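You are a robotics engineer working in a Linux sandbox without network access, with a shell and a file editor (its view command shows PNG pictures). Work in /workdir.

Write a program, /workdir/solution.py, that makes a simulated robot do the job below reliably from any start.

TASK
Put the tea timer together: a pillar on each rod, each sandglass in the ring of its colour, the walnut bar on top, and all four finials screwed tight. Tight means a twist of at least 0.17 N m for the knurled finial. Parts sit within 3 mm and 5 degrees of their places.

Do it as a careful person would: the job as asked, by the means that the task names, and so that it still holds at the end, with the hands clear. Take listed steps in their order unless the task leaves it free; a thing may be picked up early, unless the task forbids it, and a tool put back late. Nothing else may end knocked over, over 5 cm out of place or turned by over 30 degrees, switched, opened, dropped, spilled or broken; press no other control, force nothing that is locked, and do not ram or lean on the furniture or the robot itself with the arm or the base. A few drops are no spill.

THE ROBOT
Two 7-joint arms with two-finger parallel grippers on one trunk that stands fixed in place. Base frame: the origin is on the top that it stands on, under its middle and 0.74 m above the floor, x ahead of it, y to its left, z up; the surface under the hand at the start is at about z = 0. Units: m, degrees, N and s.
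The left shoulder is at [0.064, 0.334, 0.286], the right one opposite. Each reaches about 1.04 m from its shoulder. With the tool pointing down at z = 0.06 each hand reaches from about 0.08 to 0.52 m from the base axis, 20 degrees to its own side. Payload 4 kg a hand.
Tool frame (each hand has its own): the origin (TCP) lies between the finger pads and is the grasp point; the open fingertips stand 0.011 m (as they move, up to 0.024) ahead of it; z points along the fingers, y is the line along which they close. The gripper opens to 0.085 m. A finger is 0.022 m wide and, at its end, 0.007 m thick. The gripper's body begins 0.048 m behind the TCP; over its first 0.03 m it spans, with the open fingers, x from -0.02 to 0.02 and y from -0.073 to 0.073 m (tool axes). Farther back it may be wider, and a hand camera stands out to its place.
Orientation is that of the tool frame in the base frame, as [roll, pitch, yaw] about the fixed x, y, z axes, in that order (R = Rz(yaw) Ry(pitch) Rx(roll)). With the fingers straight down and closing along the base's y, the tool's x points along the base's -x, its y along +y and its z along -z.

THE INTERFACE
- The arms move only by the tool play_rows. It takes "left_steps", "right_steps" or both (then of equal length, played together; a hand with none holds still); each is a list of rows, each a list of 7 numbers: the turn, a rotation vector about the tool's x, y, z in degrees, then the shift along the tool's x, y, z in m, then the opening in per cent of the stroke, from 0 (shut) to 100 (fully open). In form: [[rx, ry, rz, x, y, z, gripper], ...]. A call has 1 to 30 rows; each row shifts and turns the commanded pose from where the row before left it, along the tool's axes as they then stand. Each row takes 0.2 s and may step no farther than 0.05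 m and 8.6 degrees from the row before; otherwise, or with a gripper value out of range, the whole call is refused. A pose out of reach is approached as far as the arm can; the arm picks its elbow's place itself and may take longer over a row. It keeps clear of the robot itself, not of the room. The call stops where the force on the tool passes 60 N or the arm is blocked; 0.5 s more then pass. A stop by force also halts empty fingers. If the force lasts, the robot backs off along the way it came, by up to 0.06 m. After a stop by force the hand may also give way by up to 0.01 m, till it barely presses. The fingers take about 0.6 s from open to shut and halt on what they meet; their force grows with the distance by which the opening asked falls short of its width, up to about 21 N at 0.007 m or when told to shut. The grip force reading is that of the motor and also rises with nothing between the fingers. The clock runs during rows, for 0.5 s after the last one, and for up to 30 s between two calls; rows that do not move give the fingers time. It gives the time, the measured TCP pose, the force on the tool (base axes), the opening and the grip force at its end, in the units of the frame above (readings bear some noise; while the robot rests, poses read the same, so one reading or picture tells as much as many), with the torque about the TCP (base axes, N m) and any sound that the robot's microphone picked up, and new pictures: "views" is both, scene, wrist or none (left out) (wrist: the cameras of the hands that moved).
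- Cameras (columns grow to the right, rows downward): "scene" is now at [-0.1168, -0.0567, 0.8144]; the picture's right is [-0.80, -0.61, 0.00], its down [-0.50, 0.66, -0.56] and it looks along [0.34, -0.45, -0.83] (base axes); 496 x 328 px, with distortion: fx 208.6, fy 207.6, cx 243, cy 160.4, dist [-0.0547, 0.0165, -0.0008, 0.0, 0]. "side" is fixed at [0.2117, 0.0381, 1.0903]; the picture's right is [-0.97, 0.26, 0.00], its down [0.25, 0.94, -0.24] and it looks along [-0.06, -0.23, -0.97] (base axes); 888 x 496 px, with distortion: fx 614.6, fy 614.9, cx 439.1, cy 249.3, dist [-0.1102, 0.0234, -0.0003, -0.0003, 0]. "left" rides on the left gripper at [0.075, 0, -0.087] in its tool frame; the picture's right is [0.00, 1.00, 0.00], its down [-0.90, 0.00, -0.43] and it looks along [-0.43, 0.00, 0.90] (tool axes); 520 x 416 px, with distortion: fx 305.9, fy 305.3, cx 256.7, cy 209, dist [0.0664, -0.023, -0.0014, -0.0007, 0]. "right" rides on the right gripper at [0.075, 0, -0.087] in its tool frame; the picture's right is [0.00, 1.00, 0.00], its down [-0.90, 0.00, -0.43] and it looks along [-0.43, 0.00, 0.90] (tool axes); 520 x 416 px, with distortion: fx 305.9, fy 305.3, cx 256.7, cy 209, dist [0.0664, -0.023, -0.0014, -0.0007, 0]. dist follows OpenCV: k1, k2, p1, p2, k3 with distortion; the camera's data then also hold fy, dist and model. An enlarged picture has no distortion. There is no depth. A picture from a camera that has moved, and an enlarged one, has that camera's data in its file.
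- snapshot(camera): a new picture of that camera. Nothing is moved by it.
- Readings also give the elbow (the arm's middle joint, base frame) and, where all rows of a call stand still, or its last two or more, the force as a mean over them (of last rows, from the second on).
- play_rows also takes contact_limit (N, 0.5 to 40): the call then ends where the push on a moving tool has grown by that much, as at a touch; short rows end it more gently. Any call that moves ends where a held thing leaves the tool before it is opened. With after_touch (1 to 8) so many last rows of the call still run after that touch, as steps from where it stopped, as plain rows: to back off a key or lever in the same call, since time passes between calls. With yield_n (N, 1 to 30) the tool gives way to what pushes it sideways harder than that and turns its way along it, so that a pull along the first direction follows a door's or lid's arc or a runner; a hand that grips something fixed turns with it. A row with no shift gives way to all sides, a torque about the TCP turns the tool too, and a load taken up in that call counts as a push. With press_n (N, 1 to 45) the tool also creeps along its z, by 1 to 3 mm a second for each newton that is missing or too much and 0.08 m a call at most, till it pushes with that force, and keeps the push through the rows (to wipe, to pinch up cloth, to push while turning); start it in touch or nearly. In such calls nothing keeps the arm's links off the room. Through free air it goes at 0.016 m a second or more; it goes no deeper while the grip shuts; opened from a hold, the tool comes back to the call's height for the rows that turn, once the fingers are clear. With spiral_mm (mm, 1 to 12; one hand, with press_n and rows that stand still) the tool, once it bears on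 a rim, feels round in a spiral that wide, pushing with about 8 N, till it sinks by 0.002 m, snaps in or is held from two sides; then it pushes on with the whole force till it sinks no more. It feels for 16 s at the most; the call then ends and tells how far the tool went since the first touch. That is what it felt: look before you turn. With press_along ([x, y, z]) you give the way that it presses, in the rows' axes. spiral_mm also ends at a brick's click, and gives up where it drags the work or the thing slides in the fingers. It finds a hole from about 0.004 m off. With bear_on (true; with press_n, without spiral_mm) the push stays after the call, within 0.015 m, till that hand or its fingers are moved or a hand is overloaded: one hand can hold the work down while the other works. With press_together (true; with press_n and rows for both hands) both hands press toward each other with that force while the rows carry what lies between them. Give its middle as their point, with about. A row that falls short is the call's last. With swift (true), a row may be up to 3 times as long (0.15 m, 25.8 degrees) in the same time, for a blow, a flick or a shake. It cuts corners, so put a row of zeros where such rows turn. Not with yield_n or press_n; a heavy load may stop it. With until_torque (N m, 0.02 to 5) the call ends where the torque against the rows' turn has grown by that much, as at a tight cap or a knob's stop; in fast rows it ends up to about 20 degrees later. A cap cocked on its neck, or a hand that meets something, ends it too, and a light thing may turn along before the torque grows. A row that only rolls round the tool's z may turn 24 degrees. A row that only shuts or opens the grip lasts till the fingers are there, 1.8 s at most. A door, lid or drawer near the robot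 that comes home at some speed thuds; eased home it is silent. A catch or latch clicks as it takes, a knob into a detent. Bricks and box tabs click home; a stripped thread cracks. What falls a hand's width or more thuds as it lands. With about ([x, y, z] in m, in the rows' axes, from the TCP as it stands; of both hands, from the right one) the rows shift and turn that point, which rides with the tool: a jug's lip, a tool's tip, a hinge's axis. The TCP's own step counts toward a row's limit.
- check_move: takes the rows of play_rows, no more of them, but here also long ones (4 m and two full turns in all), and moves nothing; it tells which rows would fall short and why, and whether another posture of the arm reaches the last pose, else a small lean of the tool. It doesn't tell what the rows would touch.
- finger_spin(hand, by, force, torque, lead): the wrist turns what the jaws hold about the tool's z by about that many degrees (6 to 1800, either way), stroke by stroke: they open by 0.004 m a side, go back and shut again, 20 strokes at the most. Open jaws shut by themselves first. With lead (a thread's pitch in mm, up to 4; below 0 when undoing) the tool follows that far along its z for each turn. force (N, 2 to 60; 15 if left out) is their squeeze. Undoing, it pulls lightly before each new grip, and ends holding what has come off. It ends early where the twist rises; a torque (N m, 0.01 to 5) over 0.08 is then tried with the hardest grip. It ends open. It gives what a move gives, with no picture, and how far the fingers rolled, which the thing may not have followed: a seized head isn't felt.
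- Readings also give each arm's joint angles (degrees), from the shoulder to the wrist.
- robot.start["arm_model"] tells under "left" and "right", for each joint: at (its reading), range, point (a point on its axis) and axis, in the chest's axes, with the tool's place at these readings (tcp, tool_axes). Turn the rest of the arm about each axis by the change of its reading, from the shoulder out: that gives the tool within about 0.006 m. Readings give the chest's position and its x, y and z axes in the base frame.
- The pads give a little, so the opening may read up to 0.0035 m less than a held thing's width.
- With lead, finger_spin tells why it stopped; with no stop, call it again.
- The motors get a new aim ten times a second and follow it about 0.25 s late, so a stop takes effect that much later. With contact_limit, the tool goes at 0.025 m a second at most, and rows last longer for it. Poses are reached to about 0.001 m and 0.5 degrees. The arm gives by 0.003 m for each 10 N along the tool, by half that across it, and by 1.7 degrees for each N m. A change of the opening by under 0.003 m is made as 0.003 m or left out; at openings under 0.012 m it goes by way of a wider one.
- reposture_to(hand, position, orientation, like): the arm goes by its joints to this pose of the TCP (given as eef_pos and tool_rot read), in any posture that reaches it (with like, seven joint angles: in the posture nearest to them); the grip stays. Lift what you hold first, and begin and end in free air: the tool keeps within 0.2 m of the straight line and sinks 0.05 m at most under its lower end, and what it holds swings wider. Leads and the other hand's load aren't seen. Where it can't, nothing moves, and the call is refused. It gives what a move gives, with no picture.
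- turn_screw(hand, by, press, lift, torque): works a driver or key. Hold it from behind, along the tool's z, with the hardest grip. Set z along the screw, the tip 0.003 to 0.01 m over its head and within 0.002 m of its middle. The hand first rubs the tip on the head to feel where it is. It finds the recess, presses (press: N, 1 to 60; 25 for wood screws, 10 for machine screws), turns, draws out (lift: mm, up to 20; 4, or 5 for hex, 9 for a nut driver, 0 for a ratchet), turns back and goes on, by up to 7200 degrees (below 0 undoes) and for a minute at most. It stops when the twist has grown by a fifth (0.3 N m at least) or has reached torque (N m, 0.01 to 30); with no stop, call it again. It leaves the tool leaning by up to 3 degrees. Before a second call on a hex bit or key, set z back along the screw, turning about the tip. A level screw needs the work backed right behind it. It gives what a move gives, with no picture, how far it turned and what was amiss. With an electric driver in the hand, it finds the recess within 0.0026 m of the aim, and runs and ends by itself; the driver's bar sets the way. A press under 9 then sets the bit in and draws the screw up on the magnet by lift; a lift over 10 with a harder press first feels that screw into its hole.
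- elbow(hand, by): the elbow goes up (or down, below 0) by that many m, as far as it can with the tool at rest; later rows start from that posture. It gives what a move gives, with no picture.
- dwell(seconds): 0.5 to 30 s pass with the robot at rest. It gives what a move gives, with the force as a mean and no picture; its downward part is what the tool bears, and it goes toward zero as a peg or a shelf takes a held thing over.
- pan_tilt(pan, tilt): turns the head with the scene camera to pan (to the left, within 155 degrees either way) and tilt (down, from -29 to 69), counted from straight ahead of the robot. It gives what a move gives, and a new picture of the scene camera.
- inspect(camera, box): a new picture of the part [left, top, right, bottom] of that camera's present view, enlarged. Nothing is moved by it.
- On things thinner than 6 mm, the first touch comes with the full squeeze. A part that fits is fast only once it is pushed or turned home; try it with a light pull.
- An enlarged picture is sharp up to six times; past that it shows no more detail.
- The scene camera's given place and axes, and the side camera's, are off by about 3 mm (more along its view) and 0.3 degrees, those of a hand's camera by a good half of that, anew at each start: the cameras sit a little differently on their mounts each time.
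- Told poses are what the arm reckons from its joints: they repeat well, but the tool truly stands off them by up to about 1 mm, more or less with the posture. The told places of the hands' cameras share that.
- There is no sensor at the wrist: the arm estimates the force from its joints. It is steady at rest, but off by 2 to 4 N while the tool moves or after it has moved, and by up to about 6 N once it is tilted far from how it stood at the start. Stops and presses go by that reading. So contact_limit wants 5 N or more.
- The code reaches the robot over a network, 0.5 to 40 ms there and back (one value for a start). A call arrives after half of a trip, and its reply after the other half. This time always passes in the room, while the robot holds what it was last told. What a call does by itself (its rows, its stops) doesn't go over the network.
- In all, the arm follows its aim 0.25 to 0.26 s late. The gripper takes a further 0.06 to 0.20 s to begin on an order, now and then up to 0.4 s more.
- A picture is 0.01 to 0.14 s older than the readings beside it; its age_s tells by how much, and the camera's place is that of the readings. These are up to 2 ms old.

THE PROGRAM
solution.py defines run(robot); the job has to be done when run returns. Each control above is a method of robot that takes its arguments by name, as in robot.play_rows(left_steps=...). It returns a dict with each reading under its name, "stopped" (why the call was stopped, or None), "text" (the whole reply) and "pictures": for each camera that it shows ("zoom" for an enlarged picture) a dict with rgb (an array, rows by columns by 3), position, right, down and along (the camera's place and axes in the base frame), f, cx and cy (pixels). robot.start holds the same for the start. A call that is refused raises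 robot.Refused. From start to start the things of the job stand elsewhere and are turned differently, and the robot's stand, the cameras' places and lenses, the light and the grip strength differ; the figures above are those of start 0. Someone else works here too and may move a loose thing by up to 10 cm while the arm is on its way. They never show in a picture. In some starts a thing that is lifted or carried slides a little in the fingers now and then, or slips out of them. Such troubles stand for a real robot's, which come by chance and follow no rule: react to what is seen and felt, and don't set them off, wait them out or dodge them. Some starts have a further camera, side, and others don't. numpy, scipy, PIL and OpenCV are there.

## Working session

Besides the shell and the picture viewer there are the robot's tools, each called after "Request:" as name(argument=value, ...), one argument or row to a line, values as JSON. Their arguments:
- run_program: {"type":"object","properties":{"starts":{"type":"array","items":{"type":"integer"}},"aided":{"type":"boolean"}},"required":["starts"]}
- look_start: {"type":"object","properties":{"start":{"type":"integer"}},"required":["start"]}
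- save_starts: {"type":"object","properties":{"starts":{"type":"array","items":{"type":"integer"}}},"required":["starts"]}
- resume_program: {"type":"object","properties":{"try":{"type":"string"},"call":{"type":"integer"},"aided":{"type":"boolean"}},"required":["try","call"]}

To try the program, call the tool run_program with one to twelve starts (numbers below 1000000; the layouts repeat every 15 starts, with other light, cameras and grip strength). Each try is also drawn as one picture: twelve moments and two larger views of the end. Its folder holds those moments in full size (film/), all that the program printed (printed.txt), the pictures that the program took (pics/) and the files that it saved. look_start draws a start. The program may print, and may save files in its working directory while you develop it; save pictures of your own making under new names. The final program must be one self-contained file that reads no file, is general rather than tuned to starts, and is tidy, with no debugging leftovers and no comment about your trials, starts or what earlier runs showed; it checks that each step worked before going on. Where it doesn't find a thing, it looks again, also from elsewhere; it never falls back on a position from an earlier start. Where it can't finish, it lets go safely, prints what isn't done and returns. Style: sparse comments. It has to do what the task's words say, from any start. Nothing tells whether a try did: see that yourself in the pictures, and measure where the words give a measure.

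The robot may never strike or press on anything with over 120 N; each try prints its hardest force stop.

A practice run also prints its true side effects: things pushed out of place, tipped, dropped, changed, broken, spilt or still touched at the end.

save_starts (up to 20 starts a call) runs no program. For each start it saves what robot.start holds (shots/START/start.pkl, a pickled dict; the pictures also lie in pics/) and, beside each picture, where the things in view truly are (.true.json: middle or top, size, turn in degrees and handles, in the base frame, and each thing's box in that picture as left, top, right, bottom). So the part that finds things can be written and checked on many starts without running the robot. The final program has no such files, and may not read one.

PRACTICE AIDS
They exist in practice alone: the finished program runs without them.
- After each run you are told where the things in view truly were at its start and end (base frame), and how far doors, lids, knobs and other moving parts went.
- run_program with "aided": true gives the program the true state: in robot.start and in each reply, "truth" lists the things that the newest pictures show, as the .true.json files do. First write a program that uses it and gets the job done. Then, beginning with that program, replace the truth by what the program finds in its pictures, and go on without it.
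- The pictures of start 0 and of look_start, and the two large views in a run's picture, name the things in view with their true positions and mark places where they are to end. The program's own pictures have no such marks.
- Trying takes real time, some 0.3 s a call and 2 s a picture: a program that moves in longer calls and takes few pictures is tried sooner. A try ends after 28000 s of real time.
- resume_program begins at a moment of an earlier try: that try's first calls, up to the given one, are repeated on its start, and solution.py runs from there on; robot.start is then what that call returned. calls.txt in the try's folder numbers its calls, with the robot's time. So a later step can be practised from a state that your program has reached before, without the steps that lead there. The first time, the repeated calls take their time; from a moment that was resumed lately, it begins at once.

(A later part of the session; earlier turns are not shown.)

```bash
cd /workdir && ls && wc -l src/*.py && cat src/e_sight.py
```

```text
__pycache__
aided.py
an_probe.py
b.sh
dbg.py
devlib.py
dump.py
dv.py
ed.py
ev.py
exp.py
exp2.py
fake.py
fs.py
ins.py
kin0.py
lg.py
lib.py
ls_shots.py
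m.py
meas0.py
mont.py
ov.py
pics
runs
shots
solution.py
src
src_019
src_025
start0
stats0.py
stats1.py
t1.py
t10.py
t11.py
t12.py
t13.py
t14.py
t15.py
t16.py
t17.py
t18.py
t19.py
t2.py
t20.py
t21.py
t21b.py
t21c.py
t22.py
t23.py
t24.py
t25.py
t26.py
t27.py
t28.py
t29.py
t3.py
t30.py
t31.py
t32.py
t33.py
t34.py
t35.py
t36.py
t37.py
t38.py
t39.py
t4.py
t40.py
t41.py
t5.py
t6.py
t7.py
t8.py
t9.py
tail.py
tplan.py
tri.py
x2.py
x3.py
x4.py
x_settle.py
xmodel.py
zoom.pkl
   145 src/a_base.py
   151 src/b_arm.py
   344 src/c_plan.py
   234 src/d_drive.py
   424 src/e_sight.py
   410 src/f_eyes.py
   427 src/g_job.py
  2135 total


# ---------------------------------------------------------------- pictures

# The least and greatest hue in degrees, and the saturations at which a colour begins and is full.
HUES = {"red": (-35, 18, 0.12, 0.3), "walnut": (16, 50, 0.12, 0.28), "wood": (46, 88, 0.09, 0.2),
        "brass": (48, 86, 0.36, 0.56), "yellow": (72, 108, 0.16, 0.4), "green": (114, 180, 0.1, 0.28)}
GREY = 128.0


def tint(colours, hue):
    """How surely balanced colours have a hue, from 0 to 1."""
    red, green, blue = np.moveaxis(np.log(np.maximum(colours, 0) + 4), -1, 0)
    saturation = np.hypot(red - green, green - blue)
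    if hue in HUES:
        low, high, pale, full = HUES[hue]
        angle = np.degrees(np.arctan2(green - blue, red - green))
        return ramp(angle, low - 5, low + 5) * ramp(angle, high + 5, high - 5) * ramp(saturation, pale, full)
    return ramp(np.abs(green - np.log(GREY) + 0.33), 0.72, 0.62) * ramp(saturation, 0.2, 0.13)


def balance(rgb):
    """The gains that make the picture's commonest pale colour, the table's, a plain grey."""
    colours = cv2.blur(np.float32(rgb), (5, 5))[::4, ::4].reshape(-1, 3)
    colours = colours[(colours.min(1) > 45) & (colours.max(1) < 235)]
    chroma = -np.diff(np.log(colours), axis=1)
    bins = np.arange(-0.3, 0.5, 0.01)
    counts = np.histogram2d(*chroma.T, [bins, bins], weights=np.exp(-(chroma ** 2).sum(1) / 0.05))[0]
    peak = np.unravel_index(ndimage.gaussian_filter(counts, 1.5).argmax(), counts.shape)
    return GREY / np.median(colours[np.abs(chroma - bins[list(peak)]).max(1) < 0.04], axis=0)


def camera_pose(picture):
    return frame(picture["position"], np.stack([picture[key] for key in ("right", "down", "along")], 1))


def sample(image, pixels):
    pixels = np.float32(pixels)
    flat = pixels.reshape(-1, 2)
    flat = np.resize(flat, (len(flat) // 1000 + 1, 1000, 2))
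    values = cv2.remap(image, flat, None, cv2.INTER_LINEAR, borderMode=cv2.BORDER_REPLICATE)
    return values.reshape((-1,) + image.shape[2:])[:pixels[..., 0].size].reshape(pixels.shape[:-1] + image.shape[2:])


def crossed(solid, eye, points, margin):
    """Whether the lines of sight to the points pass through a solid."""
    into, half = solid
    start, half = apply(into, eye), half + margin
    way = apply(into, points) - start
    flat = slice(-1 if len(half) == 2 else -3, None)
    with np.errstate(all="ignore"):
        a, b = [(side * half[flat] - start[flat]) / way[:, flat] for side in (-1, 1)]
        near, far = np.minimum(a, b).max(1), np.maximum(a, b).min(1)
        if len(half) == 2:
            square, toward = (way[:, :2] ** 2).sum(1), -way[:, :2] @ start[:2]
            root = np.sqrt(toward ** 2 - square * (start[:2] @ start[:2] - half[0] ** 2))
            near, far = np.maximum(near, (toward - root) / square), np.minimum(far, (toward + root) / square)
    return (near < far) & (far > 0) & (near < 1 - 0.003 / np.linalg.norm(way, axis=1))


def hand_solids(tool, gap):
    """What the gripper hides from its own camera."""
    tip = fingertips(gap)
    parts = [((0.023, 0.008, 0.04), 0.004, tip - 0.04), ((0.026, 0.012, 0.04), 0.012, tip - 0.058),
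             ((0.036, 0.030, 0.04), 0.014, tip - 0.082)]
    solids = [box(tool @ frame((0, side * (gap / 2 + out), 0)), size, foot)
              for size, out, foot in parts for side in (-1, 1)]
    return solids + [box(tool, (0.04, 0.146, 0.03), -0.078)]


class View:
    """A picture with its camera, and the parts of the robot that stand in its way."""

    def __init__(self, picture, balls, solids, gain=1.0, correction=np.eye(4)):
        self.rgb = np.float32(picture["rgb"] * gain)
        self.told = camera_pose(picture)
        self.pose = self.told @ correction
        self.focal = np.array([picture["f"], picture.get("fy", picture["f"])])
        self.centre = np.array([picture["cx"], picture["cy"]])
        self.size = np.array(self.rgb.shape[1::-1])
        self.lens = picture.get("dist", np.zeros(5))
        self.balls, self.solids, self.tints = balls, solids, {}

    @property
    def eye(self):
        return self.pose[:3, 3]

    def project(self, points):
        local = (points - self.eye) @ self.pose[:3, :3]
        x, y = np.moveaxis(local[..., :2] / np.maximum(local[..., 2:], 1e-3), -1, 0)
        k1, k2, p1, p2, k3 = self.lens
        square = np.minimum(x * x + y * y, 3.0)
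        scale = 1 + square * (k1 + square * (k2 + square * k3)) + 2 * (p1 * y + p2 * x)
        return np.stack([x * scale + p2 * square, y * scale + p1 * square], -1) * self.focal + self.centre

    def frames(self, points, border=3):
        pixels = self.project(points)
        ahead = (points - self.eye) @ self.pose[:3, 2] > 0.02
        return ahead & (pixels > border).all(-1) & (pixels < self.size - 1 - border).all(-1)

    def sees(self, points, solids=(), own=()):
        seen = self.frames(points)
        points = points[seen]
        reach = np.linalg.norm(points - self.eye, axis=1, keepdims=True)
        balls = self.balls[:, :3] - self.eye
        along = np.float32((points - self.eye) / reach) @ np.float32(balls.T)
        passing = (along ** 2 > (balls ** 2).sum(1) - self.balls[:, 3] ** 2) & (along > 0) & (along < reach)
        hidden = passing.any(1)
        for group, margin in ((self.solids, 0.0005), (solids, 0.001), (own, -0.0005)):
            for solid in group:
                hidden |= crossed(solid, self.eye, points, margin)
        seen[seen] = ~hidden
        return seen

    def tinted(self, hue):
        if hue not in self.tints:
            self.tints[hue] = np.float32(tint(cv2.GaussianBlur(self.rgb, (0, 0), 0.7), hue))
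        return self.tints[hue]


# ---------------------------------------------------------------- fitting edges

def edge_rows(hue, points, tangent, face, other, outward=None):
    """Points on an edge with its direction, the two faces that meet there, and the way out of its colour."""
    columns = np.broadcast_arrays(points, tangent, face, other, face + other if outward is None else outward)
    return hue, np.stack(columns, -2).reshape(-1, 5, 3)


def circle_edges(hue, at, radius, face=UP, side=1):
    out, along = spokes(int(12 + 1500 * radius))
    return [edge_rows(hue, at + radius * out, along, face, face, side * out)]


def lathe_edges(hue, profile, x=0.0):
    """The rims and flanks of a turned shape, given by its radii and heights from the foot up."""
    profile = np.array([(0, profile[0][1]), *profile, (0, profile[-1][1])])
    faces, rows = unit(np.diff(profile, axis=0)[:, ::-1] * [1, -1]), []
    for (radius, z), *pair in zip(profile[1:-1], faces, faces[1:]):
        out, along = spokes(int(12 + 2000 * radius))
        rows.append(edge_rows(hue, (x, 0, z) + radius * out, along, *(a * out + b * UP for a, b in pair)))
    out = spokes(60)[0][:, None]
    for low, high, (a, b) in zip(profile, profile[1:], faces):
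        if high[1] - low[1] > 0.003:
            radii, heights = np.linspace(low, high, 4 + int((high[1] - low[1]) / 0.005))[1:-1].T[..., None]
            facets = [a * out @ turn(2, side * np.pi / 60) + b * UP for side in (-1, 1)]
            rows.append(edge_rows(hue, (x, 0, 0) + radii * out + heights * UP, a * UP - b * out, *facets))
    return rows


def box_edges(hue, size):
    half, axes, rows = np.array(size) / 2, np.eye(3), []
    for i, j, k in ((0, 1, 2), (1, 2, 0), (2, 0, 1)):
        steps = np.linspace(-half[i], half[i], 3 + int(size[i] / 0.005))[1:-1, None] * axes[i] + half[2] * UP
        rows += [edge_rows(hue, steps + (a + b) * half, axes[i], a, b)
                 for a in (axes[j], -axes[j]) for b in (axes[k], -axes[k])]
    return rows


@cache
def edges_of(kind, colour, upright):
    height, radius = HEIGHT.get(kind), WIDTH.get(kind, 0) / 2
    if kind == "pillar":
        rows = lathe_edges("brass", [(radius, 0), (radius, height)])
        rows += circle_edges("hole", height * UP, BORE) + circle_edges("hole", 0 * UP, BORE, -UP)
    elif kind == "glass":
        cap = [(radius - BEVEL, 0), (radius, BEVEL), (radius, CAP)]
        rows = lathe_edges(colour, cap) + lathe_edges(colour, [(out, height - z) for out, z in cap[::-1]])
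    elif kind == "finial" and upright:
        rows = lathe_edges("brass", [(radius, 0), (radius, DRUM)]) + circle_edges("any", height * UP, 0.003)
    elif kind == "finial":
        rows = lathe_edges("brass", [(radius, 0), (radius, DRUM), *KNOB]) + circle_edges("hole", 0 * UP, 0.003, -UP)
    elif kind == "bar":
        rows = box_edges("walnut", BAR)
        rows += [row for x in RODS for row in circle_edges("hole", (x, 0, height), BAR_HOLE)]
    elif kind == "holder":
        rows = box_edges("wood", HOLDER)
        rows += [row for x in SOCKETS for row in circle_edges("any", (x, 0, HOLDER[2]), 0.0095)]
    else:
        rows = box_edges("any", SLAB)
        rows += [row for x in RODS for row in lathe_edges("any", [(0.003, SLAB[2]), (0.003, 0.132)], x)]
        for hue, x in RINGS.items():
            rows += circle_edges(hue, (x, 0, SLAB[2]), RING_RADIUS)
            rows += circle_edges(hue, (x, 0, SLAB[2]), RING_BORE, side=-1)
        if colour == "walnut":
            rows += [(hue, part + np.outer([1, 0, 0, 0, 0], BAR_SEAT * UP)) for hue, part in box_edges(colour, BAR)]
    return np.concatenate([[hue] * len(part) for hue, part in rows]), np.concatenate([part for _, part in rows])


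class Match:
    """The edges of a thing that a view should show, and the likely edges of the picture near them."""

    def __init__(self, view, thing, solids, reach):
        self.scale = view.focal[0] / max(np.linalg.norm(thing.middle - view.eye), 0.08)
        hues, rows = edges_of(thing.kind, thing.colour, thing.upright)
        toward = apply(inverse(thing.pose), view.eye) - rows[:, 0]
        facing = (rows[:, 2:4] * toward[:, None]).sum(-1) > 0
        marking = (rows[:, 2] == rows[:, 3]).all(-1)
        crease = facing.all(1) & ~marking
        self.is_fine = self.scale > 3200
        shown = facing.any(1) & (~crease | self.is_fine | (np.abs(rows[:, 2] * rows[:, 3]).sum(-1) < 0.5))
        points = apply(thing.pose, rows[:, 0])
        shown[shown] = ~np.any([crossed(own, view.eye, points[shown], -0.0005) for own in solids_of(thing)], 0)
        self.view, self.whole = view, max((shown & (~crease | self.is_fine)).sum(), 1)
        shown[shown] = view.sees(points[shown], solids)
        hues, rows, points, self.crease = hues[shown], rows[shown], points[shown], crease[shown]
        self.hues, self.points, self.pixels = hues, rows[:, 0], view.project(points)
        along, out = [view.project(points + 1e-4 * rows[:, k] @ thing.pose[:3, :3].T) - self.pixels for k in (1, 4)]
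        self.normals = unit(along[:, ::-1] * [1, -1])
        self.normals *= np.where((self.normals * out).sum(1, keepdims=True) < 0, -1, 1)
        self.reach = max(reach * self.scale, 2.5)
        self.offsets, self.merits = self.edges()

    def edges(self):
        steps = np.arange(-np.ceil(self.reach) - 4, np.ceil(self.reach) + 4.1, 0.5)
        line = self.pixels[:, None] + steps[:, None] * self.normals[:, None]
        beside = self.normals[:, None, ::-1] * [1, -1]
        colours = np.mean([sample(self.view.rgb, line + k * beside) for k in (-1, 0, 1)], 0)
        slope = ndimage.gaussian_filter1d(colours, 1.4, axis=1, order=1) * 2
        strength = np.linalg.norm(slope, axis=-1) / np.sqrt(ndimage.uniform_filter1d(colours.mean(-1), 9, axis=1) + 10)
        inner, outer = np.roll(colours, 4, axis=1), np.roll(colours, -4, axis=1)
        fits = np.ones(strength.shape)
        for hue in set(self.hues) - {"any"}:
            k = self.hues == hue
            if hue == "hole":
                fits[k] = slope[k].sum(-1) > 0
            else:
                contrast = tint(inner[k], hue) * (1 - 0.6 * tint(outer[k], hue) * ~self.crease[k, None])
                fits[k] = 1 - (1 - contrast) * (0.4 if self.is_fine else 0.75)
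        before, after = np.roll(strength, 1, axis=1), np.roll(strength, -1, axis=1)
        peak = (strength > before) & (strength >= after) & (np.abs(steps) <= self.reach)
        merits = peak * fits * ramp(strength, 0.15, 0.9)
        offsets = steps + 0.25 * (before - after) / np.minimum(before + after - 2 * strength, -1e-6)
        best = np.argsort(-merits, axis=1)[:, :5]
        return np.take_along_axis(offsets, best, 1), np.take_along_axis(merits, best, 1)

    def moved(self, pose):
        """How far the thing's edges go along their normals if it takes another pose."""
        return ((self.view.project(apply(pose, self.points)) - self.pixels) * self.normals).sum(1)

    def pull(self, moved, blur):
        """The offset that each edge is drawn to, and how firmly."""
        weights = self.merits * np.exp(-0.5 * ((self.offsets - moved[:, None]) / blur) ** 2)
        total = weights.sum(1)
        return (weights * self.offsets).sum(1) / (total + 1e-9), total / (total + 0.3)

    def support(self):
        """The merit of the picture's edge at each outline point."""
        blur = max(0.9, 0.0005 * self.scale)
        return (self.merits * np.exp(-0.5 * (self.offsets / blur) ** 2)).max(1, initial=0)[~self.crease | self.is_fine]


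def adjust(views, placed, solids, spread, reach):
    """The step, of about the given spread, for which placed(view, step) lies on each view's edges."""
    step, spread = np.zeros(len(spread)), np.array(spread) + 1e-7
    for share in (1.0, 0.4, 0.1):
        matches = [Match(view, placed(view, step), solids, share * reach) for view in views]
        slopes = [np.stack([match.moved(placed(match.view, step + 1e-4 * axis).pose) / 1e-4
                            for axis in np.eye(len(step))], 1) for match in matches]
        change = np.zeros(len(step))
        for sharpness in (0.7, 0.55, 0.4, 0.3, 0.22, 0.22):
            system, drive = np.diag(spread ** -2.0), -step / spread ** 2
            for match, slope in zip(matches, slopes):
                blur = max(sharpness * match.reach, 0.7)
                offsets, weights = match.pull(slope @ change, blur)
                weights = weights / (blur + 0.3) ** 2
                system, drive = system + slope.T * weights @ slope, drive + slope.T @ (weights * offsets)
            change = np.linalg.solve(system, drive)
        step = step + change
    return step


def rated(view, thing, solids):
    """The thing with the share of its outline that is in sight, and how well the picture bears that out."""
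    support = (match := Match(view, thing, solids, 0)).support()
    return replace(thing, seen=len(support) / match.whole, score=support.sum() / (len(support) + 5))


def fit(view, thing, solids, spread, reach, pivot=None):
    """The thing laid on the picture's edges; it may shift and turn by about spread in the pivot's axes."""
    pivot = frame(thing.middle) if pivot is None else pivot

    def placed(_, step):
        return replace(thing, pose=pivot @ nudge(step) @ inverse(pivot) @ thing.pose)

    return rated(view, placed(view, adjust([view], placed, solids, spread, reach)), solids)


# ---------------------------------------------------------------- finding things

def grid(low, high, step):
    x, y = np.meshgrid(np.arange(low[0], high[0], step), np.arange(low[1], high[1], step), indexing="ij")
    return np.stack([x, y, 0 * x], -1)


def hue_of(thing):
    return {"bar": "walnut", "holder": "wood"}.get(thing.kind, thing.colour or "brass")


def stencils(thing, step):
    """For level cuts through a thing at the origin: the height, and what lies in and around it."""
    if thing.kind == "ring":
        out = np.linalg.norm(grid([-10 * step] * 2, [10.5 * step] * 2, step), axis=-1)
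        off = np.abs(out - (RING_RADIUS + RING_BORE) / 2)
        yield SLAB[2], off < 0.0025, (off > 0.006) & (off < 0.011)
        return
    for solid in solids_of(thing)[:2 if thing.kind == "glass" else 1]:
        pose, half = inverse(solid[0]), solid[1]
        reach = step * np.ceil((np.linalg.norm(pose[:2, 3]) + np.linalg.norm(half) + 0.014) / step)
        distance = solid_distance(solid, grid([-reach] * 2, [reach + step / 2] * 2, step) + pose[2, 3] * UP)
        rise = half[-1] - 0.004 if thing.upright else 0.0
        for height in pose[2, 3] + np.arange(rise, min(0.03 - rise, rise - 0.001), -0.022):
            yield round(height, 3), distance < -0.001, (distance > 0.007) & (distance < 0.014)


def spot(view, thing, near, within, solids, most):
    """The places, and headings, at which the view's colours best fit a thing that rests like this one."""
    is_long = thing.kind in ("holder", "bar")
    step = 0.005 if is_long else 0.003
    headings = np.radians(np.arange(0, 180, 7.5 if is_long else 180 if thing.upright else 15))
    colour = view.tinted(hue_of(thing))
    floor = grid(near - within, near + within, step)
    framed = np.argwhere(view.frames(floor + thing.middle))
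    if not len(framed):
        return []
    floor = floor[tuple(slice(max(low - 8, 0), high + 9) for low, high in zip(framed.min(0), framed.max(0)))]
    cuts, scores = {}, []
    for angle in headings:
        total = weight = 0.0
        for height, *masks in stencils(replace(thing, pose=frame(rot=turn(2, angle)) @ thing.pose), step):
            if height not in cuts:
                seen = np.float32(view.sees(floor + height * UP, solids))
                cuts[height] = np.dstack([seen * sample(colour, view.project(floor + height * UP)), seen])
            inside, around = [cv2.filter2D(cuts[height], -1, mask / mask.sum(), borderType=cv2.BORDER_CONSTANT)
                              for mask in masks]
            share = np.minimum(inside[..., 1], 2 * around[..., 1])
            contrast = inside[..., 0] / (inside[..., 1] + 0.02) - around[..., 0] / (around[..., 1] + 0.02)
            total, weight = total + share * contrast, weight + 0.8 * share + 0.2
        scores.append(total / weight)
    best, score = np.argmax(scores, 0), np.max(scores, 0)
    peaks = np.argwhere((score > 0.16) & (score == ndimage.maximum_filter(score, 9)))
    peaks = sorted(map(tuple, peaks), key=lambda peak: -score[peak])[:most]
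    return [replace(thing, pose=frame(floor[peak], turn(2, headings[best[peak]])) @ thing.pose, score=score[peak])
            for peak in peaks]


def spot_base(view, near, within, solids):
    """Poses of the base that pairs of coloured rings point to."""
    rings = [ring for hue in RINGS for ring in spot(view, Thing("ring", frame(), hue), near, within, solids, 4)]
    seeds = []
    for a, b in combinations(rings, 2):
        span, way = RINGS[b.colour] - RINGS[a.colour], b.at - a.at
        if span and abs(np.linalg.norm(way) - span) < 0.008:
            pose = frame(a.at, turn(2, np.arctan2(way[1], way[0]))) @ frame((-RINGS[a.colour], 0, 0))
            seeds.append(Thing("base", pose, score=(a.score + b.score) / 2))
    return seeds


def colour_field(views, hue, near, solids):
    """A function that tells for points around near how well the views agree on the hue being there."""
    step, low = 0.004, near * [1, 1, 0] - [0.16, 0.16, 0.004]
    cells = low + step * np.moveaxis(np.indices((81, 81, 42)), 0, -1)
    tints = np.array([sample(view.tinted(hue), view.project(cells)) * view.frames(cells) for view in views])
    live = ndimage.binary_dilation((tints > 0.3).sum(0) > 1)
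    live[live] = np.min([cells[live][:, 2]] + [solid_distance(solid, cells[live]) for solid in solids], 0) > 0.001
    seen, values = np.array([view.sees(cells[live], solids) for view in views]), np.zeros(live.shape)
    values[live] = (seen.sum(0) > 1) * np.exp((seen * np.log(tints[:, live] + 0.1)).sum(0) / np.maximum(seen.sum(0), 1))
    strong = cells[ndimage.gaussian_filter(values, 1) > 0.3]
    return strong, lambda points: ndimage.map_coordinates(values, np.moveaxis((points - low) / step, -1, 0), order=1)


def marrow(kind):
    """Points in the coloured body of a thing and points just outside it, from its middle."""
    half, radius, around = HEIGHT[kind] / 2, WIDTH[kind] / 2, spokes(6)[0]
    if kind == "bar":
        plate = grid((-0.1, -0.015), (0.11, 0.02), 0.015).reshape(-1, 3)
        return plate, np.concatenate([plate[1::3] + [0, y, 0] for y in (-0.03, 0.03)] + [np.outer([-0.12, 0.12], [1, 0, 0])])
    heights = {"pillar": np.linspace(0.003, 0.083, 9), "finial": [0.003, 0.009, 0.02],
               "glass": [0.003, 0.011, 0.022, 0.084, 0.092]}[kind]
    axis = np.outer(np.array(heights) - half, UP)
    core = [axis] + [axis[:2 if kind == "finial" else None] + 0.6 * radius * out for out in around]
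    shell = [axis + (radius + 0.007) * out for out in around] + [np.outer([-half - 0.007, half + 0.007] * 4, UP)]
    return np.concatenate(core), np.concatenate(shell)


def unearth(views, thing, near, solids):
    """Poses, however odd, in which the views may show the thing near a point, with their scores over all views."""
    strong, field = colour_field(views, hue_of(thing), near, solids)
    if not len(strong):
        return []
    random, (core, shell), count = np.random.default_rng(len(strong)), marrow(thing.kind), 600

    def merit(poses):
        return field(apply(poses, core)).mean(-1) - 0.5 * field(apply(poses, shell)).mean(-1)

    poses = frame(random.choice(strong, count),
                  turn(2, random.uniform(0, 2 * np.pi, count)) @ turn(1, random.choice(TILTS[thing.kind], count)))
    merits = merit(poses)
    for spread in np.geomspace(0.4 * np.abs(core).max(), 0.001, 60):
        spin = Rotation.from_rotvec(random.normal(size=(count, 3)) * spread / np.abs(core).max()).as_matrix()
        tries = poses @ frame(random.normal(size=(count, 3)) * spread * 0.6, spin)
        better = (gains := merit(tries)) > merits
        poses[better], merits[better] = tries[better], gains[better]
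    seeds, axis, is_round = [], 2 * (thing.kind != "bar"), thing.kind == "finial"
    for pose in poses[np.argsort(-merits)][:(merits > 0.4 * merits.max()).sum()]:
        if all(np.linalg.norm(pose[:3, 3] - seed[:3, 3]) > (0.025 if is_round else 0.008)
               or not is_round and np.linalg.norm(pose[:3, axis] - seed[:3, axis]) > 0.45 for seed in seeds):
            seeds.append(pose)
    if is_round:
        rots = [turn(2, yaw) @ turn(1, tilt) for tilt in TILTS["finial"] for yaw in YAWS[::5 if tilt else 99]]
        seeds = [frame(apply(seed, core.mean(0)), rot) @ frame(-core.mean(0)) for seed in seeds[:3] for rot in rots]
    return [fit_all(views, thing, seed, solids) for seed in (seeds if is_round else seeds[:12])]


def fit_all(views, thing, middle, solids):
    """The thing laid on the edges of several views, from a rough pose of its middle."""
    def placed(_, step):
        return replace(thing, pose=middle @ nudge(step) @ frame(-HEIGHT[thing.kind] / 2 * UP))

    spin = 0.004 / np.abs(marrow(thing.kind)[0]).max()
    for reach in (0.007, 0.003):
        middle = middle @ nudge(adjust(views, placed, solids, [0.004] * 3 + [spin] * 3, reach))
    shown = [rated(view, placed(view, np.zeros(6)), solids) for view in views]
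    seen = np.array([one.seen for one in shown])
    return replace(shown[0], seen=np.sort(seen)[-2], score=seen @ [one.score for one in shown] / (seen.sum() + 0.1))
```

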